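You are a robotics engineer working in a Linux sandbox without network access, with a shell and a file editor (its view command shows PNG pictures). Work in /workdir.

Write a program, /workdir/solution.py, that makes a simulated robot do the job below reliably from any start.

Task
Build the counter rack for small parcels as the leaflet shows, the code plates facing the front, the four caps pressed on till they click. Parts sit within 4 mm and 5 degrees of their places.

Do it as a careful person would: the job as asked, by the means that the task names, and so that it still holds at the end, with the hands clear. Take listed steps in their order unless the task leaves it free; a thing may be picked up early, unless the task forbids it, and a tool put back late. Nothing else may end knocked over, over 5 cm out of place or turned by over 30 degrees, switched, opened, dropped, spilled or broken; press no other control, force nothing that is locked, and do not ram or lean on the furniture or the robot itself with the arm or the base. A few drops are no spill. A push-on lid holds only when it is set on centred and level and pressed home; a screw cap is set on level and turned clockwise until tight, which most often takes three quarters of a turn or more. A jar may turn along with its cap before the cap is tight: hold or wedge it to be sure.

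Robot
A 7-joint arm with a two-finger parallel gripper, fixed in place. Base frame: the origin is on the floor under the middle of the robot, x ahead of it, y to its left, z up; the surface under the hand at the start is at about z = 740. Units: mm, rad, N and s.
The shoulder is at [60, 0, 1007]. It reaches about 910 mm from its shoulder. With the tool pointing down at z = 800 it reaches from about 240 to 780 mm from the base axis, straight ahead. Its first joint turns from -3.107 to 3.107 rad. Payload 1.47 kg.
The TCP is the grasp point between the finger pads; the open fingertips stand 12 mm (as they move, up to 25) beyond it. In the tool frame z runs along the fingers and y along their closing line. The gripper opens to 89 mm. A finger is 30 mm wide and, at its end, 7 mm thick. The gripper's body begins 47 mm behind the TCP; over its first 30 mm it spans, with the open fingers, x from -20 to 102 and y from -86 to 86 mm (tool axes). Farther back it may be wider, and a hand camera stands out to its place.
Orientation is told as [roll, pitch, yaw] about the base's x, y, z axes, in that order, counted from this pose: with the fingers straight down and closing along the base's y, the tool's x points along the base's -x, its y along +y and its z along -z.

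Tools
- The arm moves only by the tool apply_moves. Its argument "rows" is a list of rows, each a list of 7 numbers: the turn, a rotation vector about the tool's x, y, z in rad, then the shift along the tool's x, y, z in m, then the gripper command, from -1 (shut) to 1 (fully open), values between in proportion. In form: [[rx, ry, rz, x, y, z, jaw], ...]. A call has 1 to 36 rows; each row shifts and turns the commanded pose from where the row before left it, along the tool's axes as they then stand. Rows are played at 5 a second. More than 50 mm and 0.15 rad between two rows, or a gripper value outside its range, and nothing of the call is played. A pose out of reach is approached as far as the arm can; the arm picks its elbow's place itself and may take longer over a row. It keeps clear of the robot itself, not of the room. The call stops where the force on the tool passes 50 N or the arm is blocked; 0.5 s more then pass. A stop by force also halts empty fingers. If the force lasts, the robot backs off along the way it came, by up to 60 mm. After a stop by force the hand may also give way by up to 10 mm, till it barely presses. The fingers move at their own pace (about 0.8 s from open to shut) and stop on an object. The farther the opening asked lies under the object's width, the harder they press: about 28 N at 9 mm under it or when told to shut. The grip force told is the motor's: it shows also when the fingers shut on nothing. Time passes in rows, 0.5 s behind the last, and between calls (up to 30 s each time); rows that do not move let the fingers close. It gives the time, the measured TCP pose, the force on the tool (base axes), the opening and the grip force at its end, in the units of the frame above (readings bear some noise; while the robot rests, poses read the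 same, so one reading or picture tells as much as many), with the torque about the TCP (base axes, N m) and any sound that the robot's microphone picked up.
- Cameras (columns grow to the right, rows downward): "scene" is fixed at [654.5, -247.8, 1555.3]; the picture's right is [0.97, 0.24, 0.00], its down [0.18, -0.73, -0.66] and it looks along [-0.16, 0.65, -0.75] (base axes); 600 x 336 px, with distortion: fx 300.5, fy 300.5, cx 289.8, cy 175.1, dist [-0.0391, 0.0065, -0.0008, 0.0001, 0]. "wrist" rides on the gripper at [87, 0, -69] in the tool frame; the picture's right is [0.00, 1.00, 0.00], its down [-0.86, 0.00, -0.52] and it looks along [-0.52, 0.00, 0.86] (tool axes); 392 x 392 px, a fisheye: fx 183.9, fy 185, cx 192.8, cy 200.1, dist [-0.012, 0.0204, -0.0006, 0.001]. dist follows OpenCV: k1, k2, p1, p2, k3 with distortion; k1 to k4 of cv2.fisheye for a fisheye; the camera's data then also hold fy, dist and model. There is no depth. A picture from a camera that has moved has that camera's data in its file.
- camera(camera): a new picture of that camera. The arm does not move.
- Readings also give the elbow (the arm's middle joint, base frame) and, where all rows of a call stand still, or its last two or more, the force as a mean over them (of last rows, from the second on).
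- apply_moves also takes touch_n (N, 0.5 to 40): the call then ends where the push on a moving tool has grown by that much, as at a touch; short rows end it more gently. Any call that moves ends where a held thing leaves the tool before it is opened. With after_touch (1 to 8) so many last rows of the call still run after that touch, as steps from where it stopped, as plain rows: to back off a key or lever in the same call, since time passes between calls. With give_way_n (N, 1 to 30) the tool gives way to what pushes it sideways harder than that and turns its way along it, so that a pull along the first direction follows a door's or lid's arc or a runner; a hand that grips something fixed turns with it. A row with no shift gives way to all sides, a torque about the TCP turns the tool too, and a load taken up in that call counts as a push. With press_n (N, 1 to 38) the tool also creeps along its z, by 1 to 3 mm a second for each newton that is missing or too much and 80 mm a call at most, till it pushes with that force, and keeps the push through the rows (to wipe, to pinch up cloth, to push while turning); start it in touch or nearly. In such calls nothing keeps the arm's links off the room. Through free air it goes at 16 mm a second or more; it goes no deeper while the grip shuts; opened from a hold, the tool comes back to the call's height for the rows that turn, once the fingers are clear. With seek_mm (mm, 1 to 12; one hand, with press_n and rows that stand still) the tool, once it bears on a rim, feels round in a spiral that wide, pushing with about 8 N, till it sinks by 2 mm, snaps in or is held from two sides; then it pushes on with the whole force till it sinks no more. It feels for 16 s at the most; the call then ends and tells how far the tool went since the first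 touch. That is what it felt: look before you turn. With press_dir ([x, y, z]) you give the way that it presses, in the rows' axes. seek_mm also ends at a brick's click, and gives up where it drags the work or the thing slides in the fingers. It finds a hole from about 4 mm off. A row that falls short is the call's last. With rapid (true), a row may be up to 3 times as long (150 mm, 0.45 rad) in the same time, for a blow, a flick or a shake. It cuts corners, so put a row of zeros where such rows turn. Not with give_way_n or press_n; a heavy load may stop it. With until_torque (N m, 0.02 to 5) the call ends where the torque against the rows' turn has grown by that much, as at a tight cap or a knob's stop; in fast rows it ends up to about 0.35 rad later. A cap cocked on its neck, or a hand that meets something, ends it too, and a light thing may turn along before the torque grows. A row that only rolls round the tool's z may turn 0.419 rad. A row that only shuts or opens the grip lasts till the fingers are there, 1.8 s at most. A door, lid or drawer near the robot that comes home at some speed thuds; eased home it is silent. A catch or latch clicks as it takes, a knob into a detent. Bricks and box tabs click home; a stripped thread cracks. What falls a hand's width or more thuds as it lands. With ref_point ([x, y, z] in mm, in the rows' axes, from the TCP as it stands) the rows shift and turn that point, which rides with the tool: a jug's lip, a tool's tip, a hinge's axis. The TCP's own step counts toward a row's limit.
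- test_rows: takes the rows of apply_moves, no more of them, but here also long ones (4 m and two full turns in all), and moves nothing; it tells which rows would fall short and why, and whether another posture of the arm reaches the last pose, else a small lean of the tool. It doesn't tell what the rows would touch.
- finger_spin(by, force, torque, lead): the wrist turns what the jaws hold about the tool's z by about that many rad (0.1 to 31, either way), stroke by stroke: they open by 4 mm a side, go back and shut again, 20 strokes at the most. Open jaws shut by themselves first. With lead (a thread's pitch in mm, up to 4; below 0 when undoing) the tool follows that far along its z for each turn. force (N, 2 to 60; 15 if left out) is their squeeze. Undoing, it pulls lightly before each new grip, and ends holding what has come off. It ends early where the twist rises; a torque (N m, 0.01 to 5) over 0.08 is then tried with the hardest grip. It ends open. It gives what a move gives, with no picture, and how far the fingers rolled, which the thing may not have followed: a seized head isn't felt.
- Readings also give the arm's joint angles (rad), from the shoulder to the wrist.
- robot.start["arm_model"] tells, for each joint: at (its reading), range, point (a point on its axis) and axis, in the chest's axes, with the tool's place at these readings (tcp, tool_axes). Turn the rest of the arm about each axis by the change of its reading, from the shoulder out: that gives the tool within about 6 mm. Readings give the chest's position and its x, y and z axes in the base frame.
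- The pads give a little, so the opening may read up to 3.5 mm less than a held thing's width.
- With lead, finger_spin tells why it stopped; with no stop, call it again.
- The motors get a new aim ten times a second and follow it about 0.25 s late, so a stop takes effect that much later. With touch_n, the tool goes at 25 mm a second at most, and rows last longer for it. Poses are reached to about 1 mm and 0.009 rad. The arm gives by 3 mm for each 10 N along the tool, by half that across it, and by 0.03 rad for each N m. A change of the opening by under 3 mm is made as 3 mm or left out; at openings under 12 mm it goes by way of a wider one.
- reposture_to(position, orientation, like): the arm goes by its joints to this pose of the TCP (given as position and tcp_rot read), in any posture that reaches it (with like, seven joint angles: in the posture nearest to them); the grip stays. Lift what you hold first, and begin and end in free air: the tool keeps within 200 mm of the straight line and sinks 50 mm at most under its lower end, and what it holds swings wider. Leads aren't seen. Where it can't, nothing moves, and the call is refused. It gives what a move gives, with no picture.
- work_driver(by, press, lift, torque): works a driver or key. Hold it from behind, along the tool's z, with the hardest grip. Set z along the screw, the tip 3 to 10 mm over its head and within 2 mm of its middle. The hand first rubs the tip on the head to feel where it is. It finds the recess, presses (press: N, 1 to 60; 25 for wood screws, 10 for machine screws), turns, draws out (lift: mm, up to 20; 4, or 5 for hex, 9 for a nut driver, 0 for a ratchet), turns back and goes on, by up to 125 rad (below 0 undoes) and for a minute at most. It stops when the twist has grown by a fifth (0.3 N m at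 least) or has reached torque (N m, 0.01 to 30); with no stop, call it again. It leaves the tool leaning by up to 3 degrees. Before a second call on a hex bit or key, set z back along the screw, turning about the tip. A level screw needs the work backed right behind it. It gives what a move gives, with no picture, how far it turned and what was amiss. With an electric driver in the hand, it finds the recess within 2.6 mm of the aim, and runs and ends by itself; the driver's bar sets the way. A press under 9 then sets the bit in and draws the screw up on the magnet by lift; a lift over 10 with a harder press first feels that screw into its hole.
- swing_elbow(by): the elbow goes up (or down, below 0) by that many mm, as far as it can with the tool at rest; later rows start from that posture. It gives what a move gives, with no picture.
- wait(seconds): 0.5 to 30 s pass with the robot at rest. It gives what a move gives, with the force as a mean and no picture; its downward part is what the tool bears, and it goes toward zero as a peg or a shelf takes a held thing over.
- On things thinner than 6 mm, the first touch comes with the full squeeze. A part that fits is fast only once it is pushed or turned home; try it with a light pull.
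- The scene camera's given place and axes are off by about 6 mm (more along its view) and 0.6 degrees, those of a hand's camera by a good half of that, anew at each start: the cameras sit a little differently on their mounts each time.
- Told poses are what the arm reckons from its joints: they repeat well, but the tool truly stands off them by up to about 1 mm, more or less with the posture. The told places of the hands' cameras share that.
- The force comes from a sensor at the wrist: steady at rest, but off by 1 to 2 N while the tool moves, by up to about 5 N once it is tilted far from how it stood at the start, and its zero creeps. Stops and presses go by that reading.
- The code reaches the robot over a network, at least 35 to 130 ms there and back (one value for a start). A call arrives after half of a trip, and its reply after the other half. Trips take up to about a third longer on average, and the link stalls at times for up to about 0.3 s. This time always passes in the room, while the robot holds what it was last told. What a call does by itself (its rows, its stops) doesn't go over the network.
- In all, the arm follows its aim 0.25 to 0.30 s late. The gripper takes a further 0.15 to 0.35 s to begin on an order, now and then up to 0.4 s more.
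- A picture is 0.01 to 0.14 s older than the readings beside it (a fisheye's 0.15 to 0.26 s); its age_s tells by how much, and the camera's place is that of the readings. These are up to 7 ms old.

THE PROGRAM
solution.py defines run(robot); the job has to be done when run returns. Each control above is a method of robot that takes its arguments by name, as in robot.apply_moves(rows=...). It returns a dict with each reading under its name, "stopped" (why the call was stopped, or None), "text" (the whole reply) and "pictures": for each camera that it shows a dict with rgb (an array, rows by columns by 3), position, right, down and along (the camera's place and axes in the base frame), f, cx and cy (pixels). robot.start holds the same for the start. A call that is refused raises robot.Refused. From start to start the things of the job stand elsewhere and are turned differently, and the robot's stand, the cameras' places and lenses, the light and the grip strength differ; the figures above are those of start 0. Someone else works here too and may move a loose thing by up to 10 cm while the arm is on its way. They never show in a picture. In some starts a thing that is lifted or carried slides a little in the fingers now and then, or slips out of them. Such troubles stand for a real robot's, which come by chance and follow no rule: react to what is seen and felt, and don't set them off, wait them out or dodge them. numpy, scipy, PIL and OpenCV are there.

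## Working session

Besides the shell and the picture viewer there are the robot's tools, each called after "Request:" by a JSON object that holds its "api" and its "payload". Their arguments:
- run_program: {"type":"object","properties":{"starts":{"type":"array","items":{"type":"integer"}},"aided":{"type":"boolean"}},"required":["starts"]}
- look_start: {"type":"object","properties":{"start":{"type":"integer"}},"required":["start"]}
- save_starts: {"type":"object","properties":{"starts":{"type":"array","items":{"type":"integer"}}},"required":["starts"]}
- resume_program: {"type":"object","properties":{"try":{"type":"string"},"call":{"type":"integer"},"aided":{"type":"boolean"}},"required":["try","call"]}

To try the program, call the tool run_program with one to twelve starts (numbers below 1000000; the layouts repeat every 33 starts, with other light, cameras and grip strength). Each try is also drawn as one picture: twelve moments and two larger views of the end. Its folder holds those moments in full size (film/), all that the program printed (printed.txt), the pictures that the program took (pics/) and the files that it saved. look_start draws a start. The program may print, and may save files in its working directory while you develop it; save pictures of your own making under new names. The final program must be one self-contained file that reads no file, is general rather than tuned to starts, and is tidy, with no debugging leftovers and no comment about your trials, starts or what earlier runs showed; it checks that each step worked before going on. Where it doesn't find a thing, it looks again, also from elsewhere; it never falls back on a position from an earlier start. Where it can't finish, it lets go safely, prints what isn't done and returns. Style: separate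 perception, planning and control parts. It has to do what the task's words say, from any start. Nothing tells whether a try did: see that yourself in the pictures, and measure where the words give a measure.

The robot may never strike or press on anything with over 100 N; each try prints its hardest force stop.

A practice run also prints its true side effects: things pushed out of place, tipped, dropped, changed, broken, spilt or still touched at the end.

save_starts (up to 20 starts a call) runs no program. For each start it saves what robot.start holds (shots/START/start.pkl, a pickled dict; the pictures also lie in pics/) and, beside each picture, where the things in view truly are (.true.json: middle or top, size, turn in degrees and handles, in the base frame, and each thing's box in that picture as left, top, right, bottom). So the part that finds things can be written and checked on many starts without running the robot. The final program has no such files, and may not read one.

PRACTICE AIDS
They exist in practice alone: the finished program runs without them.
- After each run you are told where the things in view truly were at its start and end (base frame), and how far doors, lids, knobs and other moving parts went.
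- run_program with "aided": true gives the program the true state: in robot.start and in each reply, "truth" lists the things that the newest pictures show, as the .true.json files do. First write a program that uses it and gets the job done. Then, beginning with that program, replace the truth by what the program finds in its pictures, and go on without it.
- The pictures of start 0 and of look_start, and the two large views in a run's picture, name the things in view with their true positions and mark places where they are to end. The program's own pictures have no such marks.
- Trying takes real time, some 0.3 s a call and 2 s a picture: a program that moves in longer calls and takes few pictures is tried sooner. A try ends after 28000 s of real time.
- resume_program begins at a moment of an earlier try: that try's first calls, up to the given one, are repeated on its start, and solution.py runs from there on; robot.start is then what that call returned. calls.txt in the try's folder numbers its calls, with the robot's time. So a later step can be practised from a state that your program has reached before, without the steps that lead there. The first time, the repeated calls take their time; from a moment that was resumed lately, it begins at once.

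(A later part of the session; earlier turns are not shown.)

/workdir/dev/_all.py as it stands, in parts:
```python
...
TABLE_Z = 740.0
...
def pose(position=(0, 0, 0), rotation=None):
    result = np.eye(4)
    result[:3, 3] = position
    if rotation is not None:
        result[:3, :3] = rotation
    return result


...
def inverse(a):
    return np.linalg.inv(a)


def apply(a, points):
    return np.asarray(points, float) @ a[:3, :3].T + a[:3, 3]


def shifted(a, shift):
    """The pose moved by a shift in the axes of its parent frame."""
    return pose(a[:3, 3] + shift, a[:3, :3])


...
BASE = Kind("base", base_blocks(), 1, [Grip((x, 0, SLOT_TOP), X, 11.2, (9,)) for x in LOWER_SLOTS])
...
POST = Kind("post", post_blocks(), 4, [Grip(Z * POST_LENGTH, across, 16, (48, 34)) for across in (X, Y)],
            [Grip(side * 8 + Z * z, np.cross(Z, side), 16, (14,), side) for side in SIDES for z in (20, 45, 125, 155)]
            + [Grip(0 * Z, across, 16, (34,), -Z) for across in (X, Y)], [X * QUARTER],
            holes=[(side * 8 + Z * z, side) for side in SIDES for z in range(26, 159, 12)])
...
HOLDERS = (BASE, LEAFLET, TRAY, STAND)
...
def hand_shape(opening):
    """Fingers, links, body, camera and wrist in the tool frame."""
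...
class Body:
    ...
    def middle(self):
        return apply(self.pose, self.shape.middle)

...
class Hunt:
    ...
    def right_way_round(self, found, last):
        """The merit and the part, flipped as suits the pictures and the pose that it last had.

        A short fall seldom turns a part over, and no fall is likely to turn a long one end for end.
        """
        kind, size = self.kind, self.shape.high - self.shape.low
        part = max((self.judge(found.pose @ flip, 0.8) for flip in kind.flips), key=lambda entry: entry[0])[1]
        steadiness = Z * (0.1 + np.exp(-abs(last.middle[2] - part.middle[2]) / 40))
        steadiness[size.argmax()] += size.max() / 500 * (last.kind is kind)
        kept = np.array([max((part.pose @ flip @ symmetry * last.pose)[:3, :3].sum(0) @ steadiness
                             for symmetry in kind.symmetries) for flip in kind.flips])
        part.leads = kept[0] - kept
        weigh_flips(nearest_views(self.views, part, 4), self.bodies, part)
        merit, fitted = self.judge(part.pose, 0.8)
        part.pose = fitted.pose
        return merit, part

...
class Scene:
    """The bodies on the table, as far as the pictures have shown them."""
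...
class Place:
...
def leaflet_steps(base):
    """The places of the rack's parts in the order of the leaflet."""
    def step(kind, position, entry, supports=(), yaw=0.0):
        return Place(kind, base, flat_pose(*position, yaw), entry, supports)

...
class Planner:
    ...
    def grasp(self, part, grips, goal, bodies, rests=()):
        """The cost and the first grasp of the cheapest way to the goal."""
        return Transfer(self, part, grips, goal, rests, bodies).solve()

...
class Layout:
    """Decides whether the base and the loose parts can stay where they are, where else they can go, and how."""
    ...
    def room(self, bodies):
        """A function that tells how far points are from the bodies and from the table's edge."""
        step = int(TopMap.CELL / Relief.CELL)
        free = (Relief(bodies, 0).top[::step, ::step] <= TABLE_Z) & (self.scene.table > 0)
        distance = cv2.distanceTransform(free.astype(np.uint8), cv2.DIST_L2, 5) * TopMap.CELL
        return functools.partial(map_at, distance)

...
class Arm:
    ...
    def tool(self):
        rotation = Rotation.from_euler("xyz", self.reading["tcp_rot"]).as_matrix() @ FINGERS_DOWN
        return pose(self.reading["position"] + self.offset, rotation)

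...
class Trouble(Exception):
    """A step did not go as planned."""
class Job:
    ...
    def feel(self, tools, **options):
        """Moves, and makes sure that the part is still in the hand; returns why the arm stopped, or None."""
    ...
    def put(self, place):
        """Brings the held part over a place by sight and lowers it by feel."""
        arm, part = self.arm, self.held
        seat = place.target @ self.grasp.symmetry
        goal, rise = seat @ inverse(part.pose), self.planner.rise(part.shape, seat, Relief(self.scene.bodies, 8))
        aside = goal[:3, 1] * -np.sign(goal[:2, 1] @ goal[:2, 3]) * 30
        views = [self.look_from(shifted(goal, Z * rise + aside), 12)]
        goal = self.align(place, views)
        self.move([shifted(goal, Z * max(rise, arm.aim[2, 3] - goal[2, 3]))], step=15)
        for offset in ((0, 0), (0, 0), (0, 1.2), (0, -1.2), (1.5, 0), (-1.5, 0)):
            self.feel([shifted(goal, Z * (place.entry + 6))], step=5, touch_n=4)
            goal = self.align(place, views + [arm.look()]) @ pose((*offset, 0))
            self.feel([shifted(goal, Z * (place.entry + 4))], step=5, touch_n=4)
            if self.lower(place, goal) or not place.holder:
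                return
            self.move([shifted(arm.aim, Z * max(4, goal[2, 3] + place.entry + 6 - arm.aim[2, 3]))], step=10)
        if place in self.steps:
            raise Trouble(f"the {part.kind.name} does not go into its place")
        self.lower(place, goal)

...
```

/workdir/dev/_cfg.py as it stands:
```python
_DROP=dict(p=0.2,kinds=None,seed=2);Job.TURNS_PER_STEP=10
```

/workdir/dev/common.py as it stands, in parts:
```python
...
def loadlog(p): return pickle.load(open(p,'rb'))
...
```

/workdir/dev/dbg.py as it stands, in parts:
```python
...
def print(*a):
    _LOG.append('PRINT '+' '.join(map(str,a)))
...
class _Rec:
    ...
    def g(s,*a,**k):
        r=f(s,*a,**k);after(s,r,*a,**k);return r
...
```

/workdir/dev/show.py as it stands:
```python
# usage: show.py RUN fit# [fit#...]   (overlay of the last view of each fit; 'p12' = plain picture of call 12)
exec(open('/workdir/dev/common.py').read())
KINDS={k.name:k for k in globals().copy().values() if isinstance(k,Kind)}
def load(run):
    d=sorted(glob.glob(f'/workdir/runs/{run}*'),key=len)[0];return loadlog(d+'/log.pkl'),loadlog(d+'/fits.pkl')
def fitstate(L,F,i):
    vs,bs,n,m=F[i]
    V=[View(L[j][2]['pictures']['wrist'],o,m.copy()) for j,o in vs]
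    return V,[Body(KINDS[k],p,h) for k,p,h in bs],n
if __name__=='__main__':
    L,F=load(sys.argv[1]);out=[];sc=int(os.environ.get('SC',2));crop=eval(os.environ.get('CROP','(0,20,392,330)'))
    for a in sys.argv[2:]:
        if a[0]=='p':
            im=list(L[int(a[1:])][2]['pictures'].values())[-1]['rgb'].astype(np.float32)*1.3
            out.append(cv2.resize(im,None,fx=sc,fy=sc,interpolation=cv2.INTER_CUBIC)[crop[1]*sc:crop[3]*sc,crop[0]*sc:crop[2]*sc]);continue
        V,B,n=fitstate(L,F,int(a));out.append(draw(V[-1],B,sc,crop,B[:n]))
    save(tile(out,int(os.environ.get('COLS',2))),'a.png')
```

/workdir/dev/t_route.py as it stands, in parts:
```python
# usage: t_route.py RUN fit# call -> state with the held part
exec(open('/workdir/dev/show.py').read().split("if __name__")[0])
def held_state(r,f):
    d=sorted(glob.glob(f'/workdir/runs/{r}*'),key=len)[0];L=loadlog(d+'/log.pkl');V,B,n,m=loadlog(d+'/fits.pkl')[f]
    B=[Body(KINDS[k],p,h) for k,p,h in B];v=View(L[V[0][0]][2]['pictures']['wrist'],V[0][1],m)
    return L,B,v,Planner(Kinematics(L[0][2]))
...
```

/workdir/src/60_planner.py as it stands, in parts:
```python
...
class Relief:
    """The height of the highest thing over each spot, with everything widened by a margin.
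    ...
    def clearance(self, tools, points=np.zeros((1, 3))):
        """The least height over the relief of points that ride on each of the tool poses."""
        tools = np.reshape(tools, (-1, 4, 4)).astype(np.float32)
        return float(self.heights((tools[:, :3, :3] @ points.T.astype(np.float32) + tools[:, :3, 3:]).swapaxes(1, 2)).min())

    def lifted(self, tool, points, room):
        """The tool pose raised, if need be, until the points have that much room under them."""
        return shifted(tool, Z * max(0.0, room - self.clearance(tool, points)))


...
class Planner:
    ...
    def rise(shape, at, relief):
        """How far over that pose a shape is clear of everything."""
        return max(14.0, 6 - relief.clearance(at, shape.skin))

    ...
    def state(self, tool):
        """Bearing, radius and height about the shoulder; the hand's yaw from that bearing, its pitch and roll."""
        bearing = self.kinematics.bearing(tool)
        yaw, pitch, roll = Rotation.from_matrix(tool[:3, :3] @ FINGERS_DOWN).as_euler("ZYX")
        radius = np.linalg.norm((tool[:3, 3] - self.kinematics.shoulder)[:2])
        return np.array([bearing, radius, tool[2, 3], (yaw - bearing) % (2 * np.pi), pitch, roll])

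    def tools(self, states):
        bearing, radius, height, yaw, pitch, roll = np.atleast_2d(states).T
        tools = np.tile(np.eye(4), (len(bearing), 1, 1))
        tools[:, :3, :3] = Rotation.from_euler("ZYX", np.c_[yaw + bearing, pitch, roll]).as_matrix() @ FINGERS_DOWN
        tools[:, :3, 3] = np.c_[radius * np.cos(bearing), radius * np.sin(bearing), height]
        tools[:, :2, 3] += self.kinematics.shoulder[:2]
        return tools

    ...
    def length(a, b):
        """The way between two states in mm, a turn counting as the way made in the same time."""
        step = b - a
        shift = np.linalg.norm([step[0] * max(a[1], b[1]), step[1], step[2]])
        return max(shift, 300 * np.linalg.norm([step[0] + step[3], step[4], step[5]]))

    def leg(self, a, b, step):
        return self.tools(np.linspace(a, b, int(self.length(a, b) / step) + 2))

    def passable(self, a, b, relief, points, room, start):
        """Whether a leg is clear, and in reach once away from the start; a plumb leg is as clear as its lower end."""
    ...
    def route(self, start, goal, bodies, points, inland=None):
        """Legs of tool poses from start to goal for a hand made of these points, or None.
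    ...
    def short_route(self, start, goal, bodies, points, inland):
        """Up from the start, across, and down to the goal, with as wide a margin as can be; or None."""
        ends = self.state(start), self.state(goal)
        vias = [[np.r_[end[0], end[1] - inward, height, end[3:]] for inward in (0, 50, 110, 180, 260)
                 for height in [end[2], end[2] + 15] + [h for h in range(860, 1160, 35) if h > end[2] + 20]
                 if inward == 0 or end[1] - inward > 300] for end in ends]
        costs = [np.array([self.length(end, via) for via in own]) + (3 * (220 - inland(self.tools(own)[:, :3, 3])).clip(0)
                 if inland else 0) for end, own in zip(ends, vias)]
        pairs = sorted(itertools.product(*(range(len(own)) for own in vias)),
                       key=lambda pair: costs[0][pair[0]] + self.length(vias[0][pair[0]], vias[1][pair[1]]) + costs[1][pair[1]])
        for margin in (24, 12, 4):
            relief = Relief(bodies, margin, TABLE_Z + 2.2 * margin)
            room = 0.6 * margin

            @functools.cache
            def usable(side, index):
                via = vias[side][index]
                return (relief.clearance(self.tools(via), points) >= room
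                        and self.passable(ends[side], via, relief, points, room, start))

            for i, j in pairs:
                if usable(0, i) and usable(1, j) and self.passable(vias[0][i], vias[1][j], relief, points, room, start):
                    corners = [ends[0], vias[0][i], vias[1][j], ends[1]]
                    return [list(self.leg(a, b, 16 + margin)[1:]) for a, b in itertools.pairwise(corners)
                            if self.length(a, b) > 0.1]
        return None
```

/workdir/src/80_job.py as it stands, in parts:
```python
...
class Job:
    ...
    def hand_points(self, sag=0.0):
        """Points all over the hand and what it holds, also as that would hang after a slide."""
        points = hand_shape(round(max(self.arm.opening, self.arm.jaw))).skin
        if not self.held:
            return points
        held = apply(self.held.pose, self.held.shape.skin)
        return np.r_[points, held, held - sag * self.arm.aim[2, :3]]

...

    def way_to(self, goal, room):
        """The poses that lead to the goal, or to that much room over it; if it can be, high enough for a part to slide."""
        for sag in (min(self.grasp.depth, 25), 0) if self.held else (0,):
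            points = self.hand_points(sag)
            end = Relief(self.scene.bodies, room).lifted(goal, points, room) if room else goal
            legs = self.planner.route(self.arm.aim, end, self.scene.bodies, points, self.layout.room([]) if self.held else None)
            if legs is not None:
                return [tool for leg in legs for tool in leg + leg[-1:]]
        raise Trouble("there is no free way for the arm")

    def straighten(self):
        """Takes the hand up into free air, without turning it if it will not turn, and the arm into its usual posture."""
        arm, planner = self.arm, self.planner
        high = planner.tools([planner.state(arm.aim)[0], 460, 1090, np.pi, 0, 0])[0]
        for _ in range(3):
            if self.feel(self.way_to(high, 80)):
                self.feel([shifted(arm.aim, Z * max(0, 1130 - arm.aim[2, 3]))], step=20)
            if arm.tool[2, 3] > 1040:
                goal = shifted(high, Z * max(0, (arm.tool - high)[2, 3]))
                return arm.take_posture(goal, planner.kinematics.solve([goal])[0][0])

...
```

```bash
cd /workdir; python - <<'E'
import sys; sys.path.insert(0,'/workdir/dev'); from ed import sub
s=open('/workdir/src/60_planner.py').read()
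old=s[s.index('        pairs = sorted(itertools.product(*(range(len(own)) for own in vias)),'):]
new='''        options = [(costs[0][i] + self.length(vias[0][i], vias[1][j]) + costs[1][j] + toll, margin, i, j)
                   for margin, toll in ((24, 0), (12, 350), (4, 1200)) for i, j in np.ndindex(len(vias[0]), len(vias[1]))]

        @functools.cache
        def relief(margin):
            return Relief(bodies, margin, TABLE_Z + 2.2 * margin)

        @functools.cache
        def usable(margin, side, index):
            via = vias[side][index]
            return (relief(margin).clearance(self.tools(via), points) >= 0.6 * margin
                    and self.passable(ends[side], via, relief(margin), points, 0.6 * margin, start))

        for _, margin, i, j in sorted(options):
            if (usable(margin, 0, i) and usable(margin, 1, j)
                    and self.passable(vias[0][i], vias[1][j], relief(margin), points, 0.6 * margin, start)):
                corners = [ends[0], vias[0][i], vias[1][j], ends[1]]
                return [list(self.leg(a, b, 16 + margin)[1:]) for a, b in itertools.pairwise(corners)
                        if self.length(a, b) > 0.1]
        return None
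'''
sub('60',old,new)
sub('42','''        part.leads = kept[0] - kept
''','''        part.pose = part.pose @ kind.flips[kept.argmax()]
        part.leads = np.minimum(kept.max() - kept[np.arange(len(kept)) ^ kept.argmax()], last.leads[:len(kept)])
''')
sub('80','''        if place in self.steps:
            raise Trouble(f"the {part.kind.name} does not go into its place")''','''        if place in self.steps:
            part.leads[1::2] -= 2
            raise Trouble(f"the {part.kind.name} does not go into its place")''')
sub('80','''"""Brings the held part over a place by sight and lowers it by feel."""''','''"""Brings the held part over a place by sight and lowers it by feel; one that will not go in may be foot up."""''')
E
cat > dev/t_c.py <<'E'
src=open('/workdir/dev/t_route.py').read();exec(src[:src.rindex("if __name__")])
L,B,v,P=held_state('035_start9',45);part=B[0];held=apply(part.pose,part.shape.skin)
S=loadlog('runs/035_start9/states.pkl');S=S[max(S)];sc=Scene();sc.table=np.unpackbits(S['table'])[:np.prod(S['shape'])].reshape(S['shape']);inl=Layout(P,sc).room([])
base=[b for b in B if b.kind is BASE][0];step=[s for s in leaflet_steps(base) if s.kind is part.kind][2]
print([(b.kind.name[:5],b.middle.round().tolist()) for b in B if b.kind in HOLDERS or b.kind is POST])
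for y in part.kind.symmetries:
  for sag in (25,0):
    pts=np.r_[hand_shape(16).skin,held,held-sag*v.tool[2,:3]]
    seat=base.pose@step.seat@y;g=shifted(seat@inverse(part.pose),Z*P.rise(part.shape,seat,Relief(B,8)))
    aside=g[:3,1]*-np.sign(g[:2,1]@g[:2,3])*30;e=Relief(B,12).lifted(shifted(g,aside),pts,12)
    r=P.route(v.tool,e,B,pts,inl);print(sag,P.state(v.tool).round(2)[:4].tolist(),r and [P.state(l[-1]).round(2)[:4].tolist() for l in r],r and min(inl(t[:3,3]) for l in r for t in l))
E
python dev/t_c.py
```

```text
[('post', [-12.0, -0.0, 66.0]), ('base', [500.0, 376.0, 761.0]), ('leafl', [654.0, 532.0, 872.0]), ('tray', [691.0, 158.0, 747.0]), ('stand', [376.0, 572.0, 754.0]), ('post', [367.0, 421.0, 843.0]), ('post', [378.0, 610.0, 833.0]), ('post', [455.0, 509.0, 843.0])]
25 [1.02, 673.03, 932.1, 2.91] [[1.02, 673.03, 1035.0, 2.91], [0.52, 353.46, 1000.0, 0.27], [0.52, 533.46, 974.57, 0.27]] 36.787598
0 [1.02, 673.03, 932.1, 2.91] [[1.02, 673.03, 1105.0, 2.91], [0.52, 533.46, 1105.0, 0.27], [0.52, 533.46, 949.57, 0.27]] 210.38765
25 [1.02, 673.03, 932.1, 2.91] [[1.02, 673.03, 1070.0, 2.91], [0.45, 334.32, 1035.0, 1.91], [0.45, 514.32, 974.56, 1.91]] 14.3876
0 [1.02, 673.03, 932.1, 2.91] [[1.02, 673.03, 1105.0, 2.91], [0.45, 514.32, 1105.0, 1.91], [0.45, 514.32, 949.56, 1.91]] 179.9752
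25 [1.02, 673.03, 932.1, 2.91] [[1.02, 673.03, 965.0, 2.91], [0.52, 354.46, 1105.0, 3.41], [0.52, 534.46, 974.57, 3.41]] 36.787598
0 [1.02, 673.03, 932.1, 2.91] [[1.02, 673.03, 1105.0, 2.91], [0.52, 534.46, 1105.0, 3.41], [0.52, 534.46, 949.57, 3.41]] 210.38765
25 [1.02, 673.03, 932.1, 2.91] [[1.02, 673.03, 1035.0, 2.91], [0.45, 334.16, 1000.0, 5.05], [0.45, 514.16, 974.57, 5.05]] 14.3876
0 [1.02, 673.03, 932.1, 2.91] [[1.02, 673.03, 1105.0, 2.91], [0.45, 514.16, 1105.0, 5.05], [0.45, 514.16, 949.56, 5.05]] 179.9752
```

```bash
cd /workdir; python - <<'E'
import sys; sys.path.insert(0,'/workdir/dev'); from ed import sub
s=open('/workdir/src/80_job.py').read()
old=s[s.index('    def way_to(self, goal, room):'):s.index('    def straighten(self):')]
new='''    def way_to(self, goal, room):
        """The poses that lead to the goal, or to that much room over it.

        A held part goes high enough to slide in the fingers, unless that takes it close to the table's edge.
        """
        inland, ways = self.layout.room([]) if self.held else None, []
        for sag in (min(self.grasp.depth, 25), 0) if self.held else (0,):
            points = self.hand_points(sag)
            end = Relief(self.scene.bodies, room).lifted(goal, points, room) if room else goal
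            legs = self.planner.route(self.arm.aim, end, self.scene.bodies, points, inland)
            if legs is not None:
                ways.append([tool for leg in legs for tool in leg + leg[-1:]] or [end])
        if not ways:
            raise Trouble("there is no free way for the arm")
        return max(ways, key=lambda way: min(inland(np.array(way)[:, :3, 3]).min() // 40, 3) if inland else 0)

'''
sub('80',old,new)
E
echo "_DROP=dict(p=0.2,kinds=None,seed=3);Job.TURNS_PER_STEP=10" > dev/_cfg.py; dev/mk.sh; python dev/lint.py; dev/mk.sh dev/dbg.py dev/_cfg.py dev/drop.py
```

```text
UNUSED G run
attrs never read set()
unknown attrs {'permutation', 'default_rng', 'swing_elbow', 'uniform', 'Refused', 'apply_moves', 'start', 'choice', 'reposture_to'}
unused local candidates score
unused local candidates score
long [964]
```

Request:
{"api": "run_program", "payload": {"starts": [1,7,9,44,45,46,47,48,49,50,51,52]}}

```text
start 1: the program ran to its end; ended at 1181 s after 510 calls; force stops 0; side effects: none; picture: runs/036_start1/film.png
truly, at the start (base frame, mm): rack base middle [529.0, 441.0, 762.0], turned -55.0 degrees; rack post middle [378.0, 680.0, 833.0], turned -45.0 degrees; rack post middle [415.0, 643.0, 833.0], turned -45.0 degrees; rack post middle [339.0, 640.0, 833.0], turned -45.0 degrees; rack post middle [375.0, 603.0, 833.0], turned -45.0 degrees; front beam middle [362.0, 284.0, 753.0], turned 142.0 degrees; rear beam middle [363.0, 391.0, 753.0], turned 128.0 degrees; shelf panel middle [214.0, 560.0, 764.0], turned 45.0 degrees; wire back middle [143.0, 658.0, 766.0], turned 51.0 degrees; shelf divider middle [663.0, 313.0, 768.0], turned -45.0 degrees; shelf divider middle [692.0, 284.0, 768.0], turned -45.0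 degrees; shelf divider middle [720.0, 256.0, 768.0], turned -45.0 degrees; shelf divider middle [748.0, 228.0, 768.0], turned -45.0 degrees; shelf divider middle [776.0, 199.0, 768.0], turned -45.0 degrees; code plate middle [602.0, 211.0, 763.0], turned -45.0 degrees; code plate middle [675.0, 138.0, 763.0], turned -45.0 degrees
truly, at the end (base frame, mm): rack base middle [506.0, 417.0, 762.0], turned -55.0 degrees; rack post middle [628.0, 350.0, 843.0], turned -55.0 degrees; rack post middle [526.0, 279.0, 843.0], turned -55.0 degrees; rack post middle [485.0, 556.0, 844.0], turned -55.0 degrees; rack post middle [383.0, 484.0, 843.0], turned -55.0 degrees; front beam middle [454.0, 381.0, 853.0], turned -55.0 degrees; rear beam middle [556.0, 453.0, 853.0], turned 125.0 degrees; shelf panel middle [506.0, 417.0, 865.0], turned -55.0 degrees; wire back middle [143.0, 658.0, 766.0], turned 51.0 degrees; shelf divider middle [506.0, 418.0, 779.0], turned -55.0 degrees; shelf divider middle [537.0, 372.0, 779.0], turned -55.0 degrees; shelf divider middle [748.0, 228.0, 768.0], turned -45.0 degrees; shelf divider middle [776.0, 199.0, 768.0], turned -45.0 degrees; code plate middle [445.0, 375.0, 774.0], turned -55.0 degrees; code plate middle [310.0, 410.0, 742.0], turned 120.0 degrees; post cap middle [507.0, 173.0, 747.0], turned 54.0 degrees
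seated 11 calls 503 cpu 315 troubles ['divider slipped out of the fingers*1', 'rear beam slipped out of the finge*1', 'rear beam does not keep still*1', 'purple code plate slipped out of t*1', 'posture*2', 'purple code plate was put by*1']

start 7: the program ran to its end; ended at 1735 s after 712 calls; force stops 0; side effects: none; picture: runs/036_start7/film.png
truly, at the start (base frame, mm): rack base middle [405.0, 505.0, 762.0], turned -36.0 degrees; rack post middle [272.0, 715.0, 833.0], turned -45.0 degrees; rack post middle [309.0, 678.0, 833.0], turned -45.0 degrees; rack post middle [233.0, 675.0, 833.0], turned -45.0 degrees; rack post middle [269.0, 639.0, 833.0], turned -45.0 degrees; front beam middle [266.0, 336.0, 753.0], turned -38.0 degrees; rear beam middle [325.0, 376.0, 753.0], turned 137.0 degrees; shelf panel middle [107.0, 595.0, 764.0], turned 45.0 degrees; wire back middle [130.0, 800.0, 766.0], turned 41.0 degrees; shelf divider middle [557.0, 348.0, 768.0], turned -45.0 degrees; shelf divider middle [585.0, 320.0, 768.0], turned -45.0 degrees; shelf divider middle [614.0, 291.0, 768.0], turned -45.0 degrees; shelf divider middle [642.0, 263.0, 768.0], turned -45.0 degrees; shelf divider middle [670.0, 235.0, 768.0], turned -45.0 degrees; code plate middle [496.0, 247.0, 763.0], turned -45.0 degrees; code plate middle [569.0, 173.0, 763.0], turned -45.0 degrees
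truly, at the end (base frame, mm): rack base middle [405.0, 505.0, 762.0], turned -36.0 degrees; rack post middle [543.0, 481.0, 843.0], turned -36.0 degrees; rack post middle [463.0, 286.0, 756.0], turned -22.0 degrees; rack post middle [341.0, 629.0, 843.0], turned -36.0 degrees; rack post middle [246.0, 412.0, 752.0], turned -20.0 degrees; front beam middle [367.0, 383.0, 760.0], turned -19.0 degrees; rear beam middle [442.0, 555.0, 853.0], turned 144.0 degrees; shelf panel middle [393.0, 483.0, 812.0], turned -52.0 degrees; wire back middle [442.0, 555.0, 892.0], turned -36.0 degrees; shelf divider middle [404.0, 506.0, 779.0], turned -36.0 degrees; shelf divider middle [451.0, 471.0, 779.0], turned -37.0 degrees; shelf divider middle [374.0, 519.0, 839.0], turned -52.0 degrees; shelf divider middle [468.0, 515.0, 793.0], turned -37.0 degrees; code plate middle [361.0, 446.0, 774.0], turned -37.0 degrees; code plate middle [360.0, 409.0, 755.0], turned -18.0 degrees; post cap middle [543.0, 481.0, 928.0], turned -37.0 degrees
seated 19 calls 713 cpu 549 troubles ['divider slipped out of the fingers*1', 'shelf panel slipped out of the fin*1', 'cap did not come between the finge*1', 'cap slipped out of the fingers*1', 'cap cannot be gripped where it is*1', 'cap does not go into its place*2', 'cap was put by*1']

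start 9: the program ran to its end; ended at 1442 s after 559 calls; force stops 0; side effects: none; picture: runs/036_start9/film.png
truly, at the start (base frame, mm): rack base middle [501.0, 376.0, 762.0], turned -45.0 degrees; rack post middle [378.0, 609.0, 833.0], turned -45.0 degrees; rack post middle [415.0, 572.0, 833.0], turned -45.0 degrees; rack post middle [339.0, 569.0, 833.0], turned -45.0 degrees; rack post middle [375.0, 532.0, 833.0], turned -45.0 degrees; front beam middle [358.0, 199.0, 753.0], turned -62.0 degrees; rear beam middle [405.0, 280.0, 753.0], turned 135.0 degrees; shelf panel middle [214.0, 489.0, 764.0], turned 45.0 degrees; wire back middle [156.0, 605.0, 766.0], turned -131.0 degrees; shelf divider middle [663.0, 242.0, 768.0], turned -45.0 degrees; shelf divider middle [692.0, 214.0, 768.0], turned -45.0 degrees; shelf divider middle [720.0, 185.0, 768.0], turned -45.0 degrees; shelf divider middle [748.0, 157.0, 768.0], turned -45.0 degrees; shelf divider middle [776.0, 129.0, 768.0], turned -45.0 degrees; code plate middle [602.0, 141.0, 763.0], turned -45.0 degrees; code plate middle [675.0, 67.0, 763.0], turned -45.0 degrees
truly, at the end (base frame, mm): rack base middle [470.0, 377.0, 762.0], turned -45.0 degrees; rack post middle [602.0, 334.0, 843.0], turned -44.0 degrees; rack post middle [516.0, 246.0, 843.0], turned -44.0 degrees; rack post middle [425.0, 509.0, 843.0], turned -45.0 degrees; rack post middle [338.0, 421.0, 843.0], turned -45.0 degrees; front beam middle [425.0, 332.0, 853.0], turned -44.0 degrees; rear beam middle [513.0, 421.0, 853.0], turned 136.0 degrees; shelf panel middle [471.0, 378.0, 865.0], turned -45.0 degrees; wire back middle [156.0, 605.0, 766.0], turned -131.0 degrees; shelf divider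 middle [470.0, 377.0, 779.0], turned -45.0 degrees; shelf divider middle [510.0, 338.0, 779.0], turned -44.0 degrees; shelf divider middle [444.0, 404.0, 887.0], turned -45.0 degrees; shelf divider middle [773.0, 273.0, 741.0], turned -177.0 degrees; code plate middle [418.0, 324.0, 774.0], turned -44.0 degrees; code plate middle [419.0, 325.0, 861.0], turned -44.0 degrees; post cap middle [494.0, 79.0, 747.0], turned -45.0 degrees
seated 13 calls 560 cpu 445 troubles ['base is not where it was seen*1', 'rear beam slipped out of the finge*1', 'posture*3', 'slid divider 5*1', 'divider slipped out of the fingers*2', 'divider had to be slid*7']

start 44: the program ran to its end; ended at 1417 s after 604 calls; force stops 0; side effects: none; picture: runs/036_start44/film.png
truly, at the start (base frame, mm): rack base middle [488.0, 432.0, 762.0], turned -50.0 degrees; rack post middle [343.0, 644.0, 833.0], turned -45.0 degrees; rack post middle [380.0, 607.0, 833.0], turned -45.0 degrees; rack post middle [303.0, 605.0, 833.0], turned -45.0 degrees; rack post middle [340.0, 568.0, 833.0], turned -45.0 degrees; front beam middle [298.0, 261.0, 753.0], turned -51.0 degrees; rear beam middle [395.0, 296.0, 753.0], turned 130.0 degrees; shelf panel middle [121.0, 471.0, 763.0], turned 144.0 degrees; wire back middle [272.0, 756.0, 766.0], turned 58.0 degrees; shelf divider middle [628.0, 277.0, 768.0], turned -45.0 degrees; shelf divider middle [656.0, 249.0, 768.0], turned -45.0 degrees; shelf divider middle [684.0, 221.0, 768.0], turned -45.0 degrees; shelf divider middle [713.0, 192.0, 768.0], turned -45.0 degrees; shelf divider middle [741.0, 164.0, 768.0], turned -45.0 degrees; code plate middle [566.0, 176.0, 763.0], turned -45.0 degrees; code plate middle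 [640.0, 103.0, 763.0], turned -45.0 degrees
truly, at the end (base frame, mm): rack base middle [488.0, 433.0, 762.0], turned -50.0 degrees; rack post middle [616.0, 377.0, 843.0], turned -50.0 degrees; rack post middle [454.0, 568.0, 843.0], turned -50.0 degrees; rack post middle [521.0, 297.0, 843.0], turned -50.0 degrees; rack post middle [360.0, 488.0, 843.0], turned -50.0 degrees; front beam middle [439.0, 391.0, 853.0], turned -50.0 degrees; rear beam middle [535.0, 472.0, 853.0], turned 130.0 degrees; shelf panel middle [488.0, 432.0, 865.0], turned 130.0 degrees; wire back middle [535.0, 472.0, 892.0], turned 130.0 degrees; shelf divider middle [451.0, 475.0, 779.0], turned -50.0 degrees; shelf divider middle [488.0, 432.0, 779.0], turned -50.0 degrees; shelf divider middle [463.0, 462.0, 887.0], turned -50.0 degrees; shelf divider middle [512.0, 404.0, 887.0], turned -50.0 degrees; code plate middle [432.0, 384.0, 774.0], turned -50.0 degrees; code plate middle [431.0, 385.0, 861.0], turned -49.0 degrees; post cap middle [360.0, 488.0, 928.0], turned -139.0 degrees
seated 19 calls 605 cpu 409 troubles ['divider slipped out of the fingers*2', 'divider had to be slid*1', 'posture*2', 'slid post 24*1', 'post slipped out of the fingers*1', 'shelf panel is not where it was se*1', 'slid purple code plate 3*1', 'cap slipped out of the fingers*1', 'slid cap 3*1']

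start 45: the program ran to its end; ended at 1101 s after 415 calls; force stops 0; side effects: none; picture: runs/036_start45/film.png
truly, at the start (base frame, mm): rack base middle [485.0, 420.0, 762.0], turned -41.0 degrees; rack post middle [343.0, 644.0, 833.0], turned -45.0 degrees; rack post middle [380.0, 607.0, 833.0], turned -45.0 degrees; rack post middle [303.0, 605.0, 833.0], turned -45.0 degrees; rack post middle [340.0, 568.0, 833.0], turned -45.0 degrees; front beam middle [350.0, 251.0, 753.0], turned -45.0 degrees; rear beam middle [387.0, 315.0, 753.0], turned 139.0 degrees; shelf panel middle [215.0, 488.0, 762.0], turned -123.0 degrees; wire back middle [195.0, 692.0, 766.0], turned 55.0 degrees; shelf divider middle [628.0, 277.0, 768.0], turned -45.0 degrees; shelf divider middle [656.0, 249.0, 768.0], turned -45.0 degrees; shelf divider middle [684.0, 221.0, 768.0], turned -45.0 degrees; shelf divider middle [713.0, 192.0, 768.0], turned -45.0 degrees; shelf divider middle [741.0, 164.0, 768.0], turned -45.0 degrees; code plate middle [566.0, 176.0, 763.0], turned -45.0 degrees; code plate middle [640.0, 103.0, 763.0], turned -45.0 degrees
truly, at the end (base frame, mm): rack base middle [485.0, 420.0, 762.0], turned -41.0 degrees; rack post middle [343.0, 644.0, 833.0], turned -45.0 degrees; rack post middle [380.0, 607.0, 833.0], turned -45.0 degrees; rack post middle [303.0, 605.0, 833.0], turned -45.0 degrees; rack post middle [340.0, 568.0, 833.0], turned -45.0 degrees; front beam middle [350.0, 251.0, 753.0], turned -45.0 degrees; rear beam middle [387.0, 315.0, 753.0], turned 139.0 degrees; shelf panel middle [215.0, 488.0, 762.0], turned -123.0 degrees; wire back middle [195.0, 692.0, 766.0], turned 55.0 degrees; shelf divider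 middle [443.0, 457.0, 779.0], turned -41.0 degrees; shelf divider middle [483.0, 420.0, 779.0], turned -41.0 degrees; shelf divider middle [627.0, 276.0, 795.0], turned 135.0 degrees; shelf divider middle [713.0, 192.0, 768.0], turned -45.0 degrees; shelf divider middle [741.0, 164.0, 768.0], turned -45.0 degrees; code plate middle [436.0, 364.0, 774.0], turned -41.0 degrees; code plate middle [640.0, 103.0, 763.0], turned -45.0 degrees
seated 3 calls 416 cpu 408 troubles ['divider slipped out of the fingers*3', 'divider had to be slid*2', 'divider did not come between the f*3', 'divider is not where it was seen*1', 'e is no free way for the arm*2', 'slid divider 6*1', 'divider was put by*1', 'posture*1']

start 46: the program ran to its end; ended at 1322 s after 552 calls; force stops 0; side effects: none; picture: runs/036_start46/film.png
truly, at the start (base frame, mm): rack base middle [448.0, 423.0, 762.0], turned -48.0 degrees; rack post middle [343.0, 644.0, 833.0], turned -45.0 degrees; rack post middle [380.0, 607.0, 833.0], turned -45.0 degrees; rack post middle [303.0, 605.0, 833.0], turned -45.0 degrees; rack post middle [340.0, 568.0, 833.0], turned -45.0 degrees; front beam middle [339.0, 258.0, 753.0], turned -48.0 degrees; rear beam middle [382.0, 304.0, 753.0], turned 130.0 degrees; shelf panel middle [216.0, 637.0, 759.0], turned 45.0 degrees; wire back middle [157.0, 728.0, 766.0], turned -139.0 degrees; shelf divider middle [628.0, 277.0, 768.0], turned -45.0 degrees; shelf divider middle [656.0, 249.0, 768.0], turned -45.0 degrees; shelf divider middle [684.0, 221.0, 768.0], turned -45.0 degrees; shelf divider middle [713.0, 192.0, 768.0], turned -45.0 degrees; shelf divider middle [741.0, 164.0, 768.0], turned -45.0 degrees; code plate middle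 [566.0, 176.0, 763.0], turned -45.0 degrees; code plate middle [640.0, 103.0, 763.0], turned -45.0 degrees
truly, at the end (base frame, mm): rack base middle [448.0, 423.0, 762.0], turned -48.0 degrees; rack post middle [578.0, 372.0, 844.0], turned -48.0 degrees; rack post middle [410.0, 558.0, 844.0], turned -48.0 degrees; rack post middle [486.0, 289.0, 843.0], turned -48.0 degrees; rack post middle [319.0, 475.0, 843.0], turned -48.0 degrees; front beam middle [401.0, 380.0, 853.0], turned -48.0 degrees; rear beam middle [494.0, 464.0, 853.0], turned 132.0 degrees; shelf panel middle [448.0, 423.0, 865.0], turned -48.0 degrees; wire back middle [494.0, 465.0, 892.0], turned -48.0 degrees; shelf divider middle [486.0, 382.0, 779.0], turned -48.0 degrees; shelf divider middle [423.0, 451.0, 887.0], turned -47.0 degrees; shelf divider middle [474.0, 394.0, 887.0], turned -48.0 degrees; code plate middle [394.0, 374.0, 774.0], turned -48.0 degrees; code plate middle [394.0, 374.0, 861.0], turned -48.0 degrees; post cap middle [410.0, 557.0, 929.0], turned 133.0 degrees; post cap middle [486.0, 289.0, 928.0], turned -47.0 degrees
seated 19 calls 553 cpu 415 troubles ['divider slipped out of the fingers*1', 'post slipped out of the fingers*1', 'st was not found*1', 'front beam did not come between th*1', 'shelf panel slipped out of the fin*1', 'cap slipped out of the fingers*1']

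start 47: the program ran to its end; ended at 259 s after 113 calls; force stops 0; side effects: none; picture: runs/036_start47/film.png
truly, at the start (base frame, mm): rack base middle [471.0, 425.0, 762.0], turned -47.0 degrees; rack post middle [343.0, 644.0, 833.0], turned -45.0 degrees; rack post middle [380.0, 607.0, 833.0], turned -45.0 degrees; rack post middle [303.0, 605.0, 833.0], turned -45.0 degrees; rack post middle [340.0, 568.0, 833.0], turned -45.0 degrees; front beam middle [260.0, 306.0, 753.0], turned -54.0 degrees; rear beam middle [418.0, 255.0, 753.0], turned 131.0 degrees; shelf panel middle [178.0, 525.0, 764.0], turned 45.0 degrees; wire back middle [152.0, 677.0, 766.0], turned 62.0 degrees; shelf divider middle [628.0, 277.0, 768.0], turned -45.0 degrees; shelf divider middle [656.0, 249.0, 768.0], turned -45.0 degrees; shelf divider middle [684.0, 221.0, 768.0], turned -45.0 degrees; shelf divider middle [713.0, 192.0, 768.0], turned -45.0 degrees; shelf divider middle [741.0, 164.0, 768.0], turned -45.0 degrees; code plate middle [566.0, 176.0, 763.0], turned -45.0 degrees; code plate middle [640.0, 103.0, 763.0], turned -45.0 degrees
truly, at the end (base frame, mm): rack base middle [471.0, 425.0, 762.0], turned -47.0 degrees; rack post middle [343.0, 644.0, 833.0], turned -45.0 degrees; rack post middle [380.0, 607.0, 833.0], turned -45.0 degrees; rack post middle [303.0, 605.0, 833.0], turned -45.0 degrees; rack post middle [340.0, 568.0, 833.0], turned -45.0 degrees; front beam middle [260.0, 306.0, 753.0], turned -54.0 degrees; rear beam middle [418.0, 255.0, 753.0], turned 131.0 degrees; shelf panel middle [178.0, 525.0, 764.0], turned 45.0 degrees; wire back middle [152.0, 677.0, 766.0], turned 62.0 degrees; shelf divider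 middle [628.0, 277.0, 768.0], turned -45.0 degrees; shelf divider middle [656.0, 249.0, 768.0], turned -45.0 degrees; shelf divider middle [684.0, 221.0, 768.0], turned -45.0 degrees; shelf divider middle [713.0, 192.0, 768.0], turned -45.0 degrees; shelf divider middle [741.0, 164.0, 768.0], turned -45.0 degrees; code plate middle [566.0, 176.0, 763.0], turned -45.0 degrees; code plate middle [640.0, 103.0, 763.0], turned -45.0 degrees
seated 0 calls 114 cpu 125 troubles ['base was not found*10']

start 48: the program ran to its end; ended at 1657 s after 599 calls; force stops 0; side effects: none; picture: runs/036_start48/film.png
truly, at the start (base frame, mm): rack base middle [496.0, 336.0, 762.0], turned -54.0 degrees; rack post middle [343.0, 573.0, 833.0], turned -45.0 degrees; rack post middle [380.0, 537.0, 833.0], turned -45.0 degrees; rack post middle [303.0, 534.0, 833.0], turned -45.0 degrees; rack post middle [340.0, 497.0, 833.0], turned -45.0 degrees; front beam middle [317.0, 165.0, 753.0], turned -39.0 degrees; rear beam middle [345.0, 254.0, 753.0], turned 125.0 degrees; shelf panel middle [178.0, 454.0, 764.0], turned 45.0 degrees; wire back middle [236.0, 680.0, 766.0], turned 47.0 degrees; shelf divider middle [628.0, 206.0, 768.0], turned -45.0 degrees; shelf divider middle [656.0, 178.0, 768.0], turned -45.0 degrees; shelf divider middle [684.0, 150.0, 768.0], turned -45.0 degrees; shelf divider middle [713.0, 122.0, 768.0], turned -45.0 degrees; shelf divider middle [741.0, 93.0, 768.0], turned -45.0 degrees; code plate middle [566.0, 105.0, 763.0], turned -45.0 degrees; code plate middle [640.0, 32.0, 763.0], turned -45.0 degrees
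truly, at the end (base frame, mm): rack base middle [496.0, 336.0, 762.0], turned -54.0 degrees; rack post middle [619.0, 271.0, 844.0], turned -54.0 degrees; rack post middle [471.0, 473.0, 844.0], turned -54.0 degrees; rack post middle [520.0, 198.0, 843.0], turned -54.0 degrees; rack post middle [372.0, 399.0, 843.0], turned -54.0 degrees; front beam middle [445.0, 298.0, 853.0], turned -54.0 degrees; rear beam middle [545.0, 371.0, 853.0], turned 126.0 degrees; shelf panel middle [495.0, 336.0, 865.0], turned -54.0 degrees; wire back middle [236.0, 680.0, 766.0], turned 47.0 degrees; shelf divider middle [463.0, 381.0, 779.0], turned -54.0 degrees; shelf divider middle [496.0, 336.0, 779.0], turned -54.0 degrees; shelf divider middle [717.0, 91.0, 761.0], turned -45.0 degrees; shelf divider middle [743.0, 91.0, 768.0], turned -45.0 degrees; code plate middle [436.0, 292.0, 774.0], turned -54.0 degrees; code plate middle [437.0, 292.0, 861.0], turned -54.0 degrees; post cap middle [498.0, 66.0, 747.0], turned -155.0 degrees
seated 12 calls 600 cpu 612 troubles ['post slipped out of the fingers*2', 'slid post 23*1', 'st was not found*1', 'front beam slipped out of the fing*1', 'divider slipped out of the fingers*1', 'divider had to be slid*9']

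start 49: the program ran to its end; ended at 1843 s after 665 calls; force stops 0; side effects: none; picture: runs/036_start49/film.png
truly, at the start (base frame, mm): rack base middle [493.0, 320.0, 762.0], turned -52.0 degrees; rack post middle [343.0, 573.0, 833.0], turned -45.0 degrees; rack post middle [380.0, 537.0, 833.0], turned -45.0 degrees; rack post middle [303.0, 534.0, 833.0], turned -45.0 degrees; rack post middle [340.0, 497.0, 833.0], turned -45.0 degrees; front beam middle [251.0, 220.0, 753.0], turned 128.0 degrees; rear beam middle [380.0, 221.0, 753.0], turned 135.0 degrees; shelf panel middle [178.0, 454.0, 764.0], turned 45.0 degrees; wire back middle [142.0, 590.0, 766.0], turned -122.0 degrees; shelf divider middle [628.0, 206.0, 768.0], turned -45.0 degrees; shelf divider middle [656.0, 178.0, 768.0], turned -45.0 degrees; shelf divider middle [684.0, 150.0, 768.0], turned -45.0 degrees; shelf divider middle [713.0, 122.0, 768.0], turned -45.0 degrees; shelf divider middle [741.0, 93.0, 768.0], turned -45.0 degrees; code plate middle [566.0, 105.0, 763.0], turned -45.0 degrees; code plate middle [640.0, 32.0, 763.0], turned -45.0 degrees
truly, at the end (base frame, mm): rack base middle [493.0, 320.0, 762.0], turned -52.0 degrees; rack post middle [618.0, 259.0, 844.0], turned -52.0 degrees; rack post middle [465.0, 457.0, 844.0], turned -52.0 degrees; rack post middle [521.0, 183.0, 843.0], turned 38.0 degrees; rack post middle [367.0, 381.0, 843.0], turned -52.0 degrees; front beam middle [443.0, 280.0, 853.0], turned -52.0 degrees; rear beam middle [541.0, 358.0, 853.0], turned 128.0 degrees; shelf panel middle [493.0, 319.0, 865.0], turned -52.0 degrees; wire back middle [142.0, 590.0, 766.0], turned -122.0 degrees; shelf divider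 middle [469.0, 349.0, 887.0], turned -52.0 degrees; shelf divider middle [539.0, 489.0, 741.0], turned -12.0 degrees; code plate middle [435.0, 275.0, 774.0], turned -52.0 degrees; code plate middle [435.0, 274.0, 861.0], turned -52.0 degrees; post cap middle [478.0, 51.0, 747.0], turned 133.0 degrees; post cap middle [474.0, -1.0, 747.0], turned -45.0 degrees; post cap middle [603.0, -29.0, 747.0], turned -29.0 degrees
seated 13 calls 666 cpu 701 troubles ['divider slipped out of the fingers*3', 'divider had to be slid*2', 'divider is not where it was seen*1', 'posture*1', 'post slipped out of the fingers*2', 'slid post 39*1', 'front beam did not come between th*1', 'front beam slipped out of the fing*1', 'divider cannot be gripped where it*8']

start 50: the program ran to its end; ended at 1334 s after 594 calls; force stops 0; side effects: none; picture: runs/036_start50/film.png
truly, at the start (base frame, mm): rack base middle [380.0, 397.0, 762.0], turned -47.0 degrees; rack post middle [272.0, 644.0, 833.0], turned -45.0 degrees; rack post middle [309.0, 607.0, 833.0], turned -45.0 degrees; rack post middle [233.0, 605.0, 833.0], turned -45.0 degrees; rack post middle [269.0, 568.0, 833.0], turned -45.0 degrees; front beam middle [241.0, 284.0, 753.0], turned -49.0 degrees; rear beam middle [302.0, 308.0, 753.0], turned 135.0 degrees; shelf panel middle [107.0, 525.0, 764.0], turned 45.0 degrees; wire back middle [102.0, 675.0, 766.0], turned 39.0 degrees; shelf divider middle [557.0, 277.0, 768.0], turned -45.0 degrees; shelf divider middle [585.0, 249.0, 768.0], turned -45.0 degrees; shelf divider middle [614.0, 221.0, 768.0], turned -45.0 degrees; shelf divider middle [642.0, 192.0, 768.0], turned -45.0 degrees; shelf divider middle [670.0, 164.0, 768.0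], turned -45.0 degrees; code plate middle [496.0, 176.0, 763.0], turned -45.0 degrees; code plate middle [569.0, 103.0, 763.0], turned -45.0 degrees
truly, at the end (base frame, mm): rack base middle [380.0, 397.0, 762.0], turned -47.0 degrees; rack post middle [510.0, 347.0, 843.0], turned -47.0 degrees; rack post middle [419.0, 263.0, 843.0], turned -47.0 degrees; rack post middle [340.0, 530.0, 843.0], turned 43.0 degrees; rack post middle [249.0, 446.0, 843.0], turned -47.0 degrees; front beam middle [333.0, 353.0, 853.0], turned -47.0 degrees; rear beam middle [425.0, 438.0, 853.0], turned 133.0 degrees; shelf panel middle [380.0, 396.0, 865.0], turned -47.0 degrees; wire back middle [425.0, 439.0, 892.0], turned 133.0 degrees; shelf divider middle [380.0, 397.0, 779.0], turned -47.0 degrees; shelf divider middle [418.0, 356.0, 779.0], turned -47.0 degrees; shelf divider middle [354.0, 424.0, 887.0], turned -47.0 degrees; shelf divider middle [406.0, 369.0, 887.0], turned -47.0 degrees; code plate middle [326.0, 346.0, 774.0], turned -47.0 degrees; code plate middle [326.0, 346.0, 861.0], turned -47.0 degrees; post cap middle [249.0, 446.0, 928.0], turned -47.0 degrees
seated 19 calls 595 cpu 365 troubles ['slid post 24*1', 'post slipped out of the fingers*1', 'front beam slipped out of the fing*1', 'posture*3', 'cap slipped out of the fingers*1', 'slid cap 21*1', 'cap did not come between the finge*1']

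start 51: the program ran to its end; ended at 2382 s after 904 calls; force stops 0; side effects: rack cap3 on the floor; picture: runs/036_start51/film.png
truly, at the start (base frame, mm): rack base middle [522.0, 261.0, 762.0], turned -44.0 degrees; rack post middle [414.0, 503.0, 833.0], turned -45.0 degrees; rack post middle [450.0, 466.0, 833.0], turned -45.0 degrees; rack post middle [374.0, 463.0, 833.0], turned -45.0 degrees; rack post middle [411.0, 426.0, 833.0], turned -45.0 degrees; front beam middle [377.0, 117.0, 753.0], turned -49.0 degrees; rear beam middle [435.0, 159.0, 753.0], turned 138.0 degrees; shelf panel middle [249.0, 383.0, 764.0], turned 45.0 degrees; wire back middle [393.0, 647.0, 766.0], turned -127.0 degrees; shelf divider middle [699.0, 136.0, 768.0], turned -45.0 degrees; shelf divider middle [727.0, 107.0, 768.0], turned -45.0 degrees; shelf divider middle [755.0, 79.0, 768.0], turned -45.0 degrees; shelf divider middle [783.0, 51.0, 768.0], turned -45.0 degrees; shelf divider middle [812.0, 23.0, 768.0], turned -45.0 degrees; code plate middle [637.0, 35.0, 763.0], turned -45.0 degrees; code plate middle [711.0, -39.0, 763.0], turned -45.0 degrees
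truly, at the end (base frame, mm): rack base middle [560.0, 243.0, 762.0], turned -45.0 degrees; rack post middle [693.0, 199.0, 844.0], turned -44.0 degrees; rack post middle [515.0, 375.0, 843.0], turned -44.0 degrees; rack post middle [606.0, 111.0, 843.0], turned -45.0 degrees; rack post middle [428.0, 287.0, 843.0], turned -45.0 degrees; front beam middle [515.0, 197.0, 853.0], turned -45.0 degrees; rear beam middle [604.0, 287.0, 853.0], turned 136.0 degrees; shelf panel middle [561.0, 243.0, 865.0], turned -44.0 degrees; wire back middle [604.0, 287.0, 892.0], turned 135.0 degrees; shelf divider middle [520.0, 282.0, 779.0], turned -44.0 degrees; shelf divider middle [560.0, 243.0, 779.0], turned -44.0 degrees; shelf divider middle [601.0, 204.0, 779.0], turned -44.0 degrees; shelf divider middle [534.0, 270.0, 887.0], turned -44.0 degrees; shelf divider middle [588.0, 217.0, 887.0], turned -44.0 degrees; code plate middle [509.0, 191.0, 774.0], turned -45.0 degrees; code plate middle [508.0, 191.0, 861.0], turned -44.0 degrees
seated 17 calls 905 cpu 805 troubles ['slid green code plate 14*1', 'green code plate slipped out of th*1', 'base is not where it was seen*1', 'post slipped out of the fingers*1', 'purple code plate slipped out of t*1', 'posture*1', 'wire back slipped out of the finge*1', 'cap slipped out of the fingers*3', 'p was not found*6', 'cap cannot be gripped where it is*3']

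start 52: the program ran to its end; ended at 1600 s after 639 calls; force stops 0; side effects: none; picture: runs/036_start52/film.png
truly, at the start (base frame, mm): rack base middle [539.0, -21.0, 762.0], turned -96.0 degrees; rack post middle [598.0, 213.0, 833.0], turned -90.0 degrees; rack post middle [598.0, 161.0, 833.0], turned -90.0 degrees; rack post middle [542.0, 213.0, 833.0], turned -90.0 degrees; rack post middle [542.0, 161.0, 833.0], turned -90.0 degrees; front beam middle [288.0, -19.0, 753.0], turned -89.0 degrees; rear beam middle [361.0, 1.0, 753.0], turned 97.0 degrees; shelf panel middle [397.0, 245.0, 764.0], turned 0.0 degrees; wire back middle [431.0, 397.0, 766.0], turned 178.0 degrees; shelf divider middle [540.0, -248.0, 768.0], turned -90.0 degrees; shelf divider middle [540.0, -288.0, 768.0], turned -90.0 degrees; shelf divider middle [540.0, -328.0, 768.0], turned -90.0 degrees; shelf divider middle [540.0, -368.0, 768.0], turned -90.0 degrees; shelf divider middle [540.0, -408.0, 768.0], turned -90.0 degrees; code plate middle [425.0, -276.0, 763.0], turned -90.0 degrees; code plate middle [425.0, -380.0, 763.0], turned -90.0 degrees
truly, at the end (base frame, mm): rack base middle [539.0, -21.0, 762.0], turned -96.0 degrees; rack post middle [586.0, -152.0, 843.0], turned -96.0 degrees; rack post middle [614.0, 97.0, 843.0], turned -96.0 degrees; rack post middle [463.0, -138.0, 843.0], turned -96.0 degrees; rack post middle [491.0, 111.0, 843.0], turned -96.0 degrees; front beam middle [475.0, -14.0, 853.0], turned -96.0 degrees; rear beam middle [600.0, -27.0, 853.0], turned 84.0 degrees; shelf panel middle [539.0, -21.0, 865.0], turned -96.0 degrees; wire back middle [600.0, -28.0, 892.0], turned -96.0 degrees; shelf divider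 middle [545.0, 35.0, 779.0], turned -96.0 degrees; shelf divider middle [539.0, -21.0, 779.0], turned -96.0 degrees; shelf divider middle [532.0, -77.0, 779.0], turned -96.0 degrees; shelf divider middle [543.0, 16.0, 887.0], turned -96.0 degrees; shelf divider middle [534.0, -59.0, 887.0], turned -96.0 degrees; code plate middle [465.0, -12.0, 774.0], turned -96.0 degrees; code plate middle [465.0, -13.0, 861.0], turned -96.0 degrees
seated 19 calls 640 cpu 484 troubles ['posture*1', 'divider slipped out of the fingers*4', 'post slipped out of the fingers*1', 'slid post 16*1', 'shelf panel slipped out of the fin*1', 'cap did not come between the finge*1', 'cap slipped out of the fingers*1']
```

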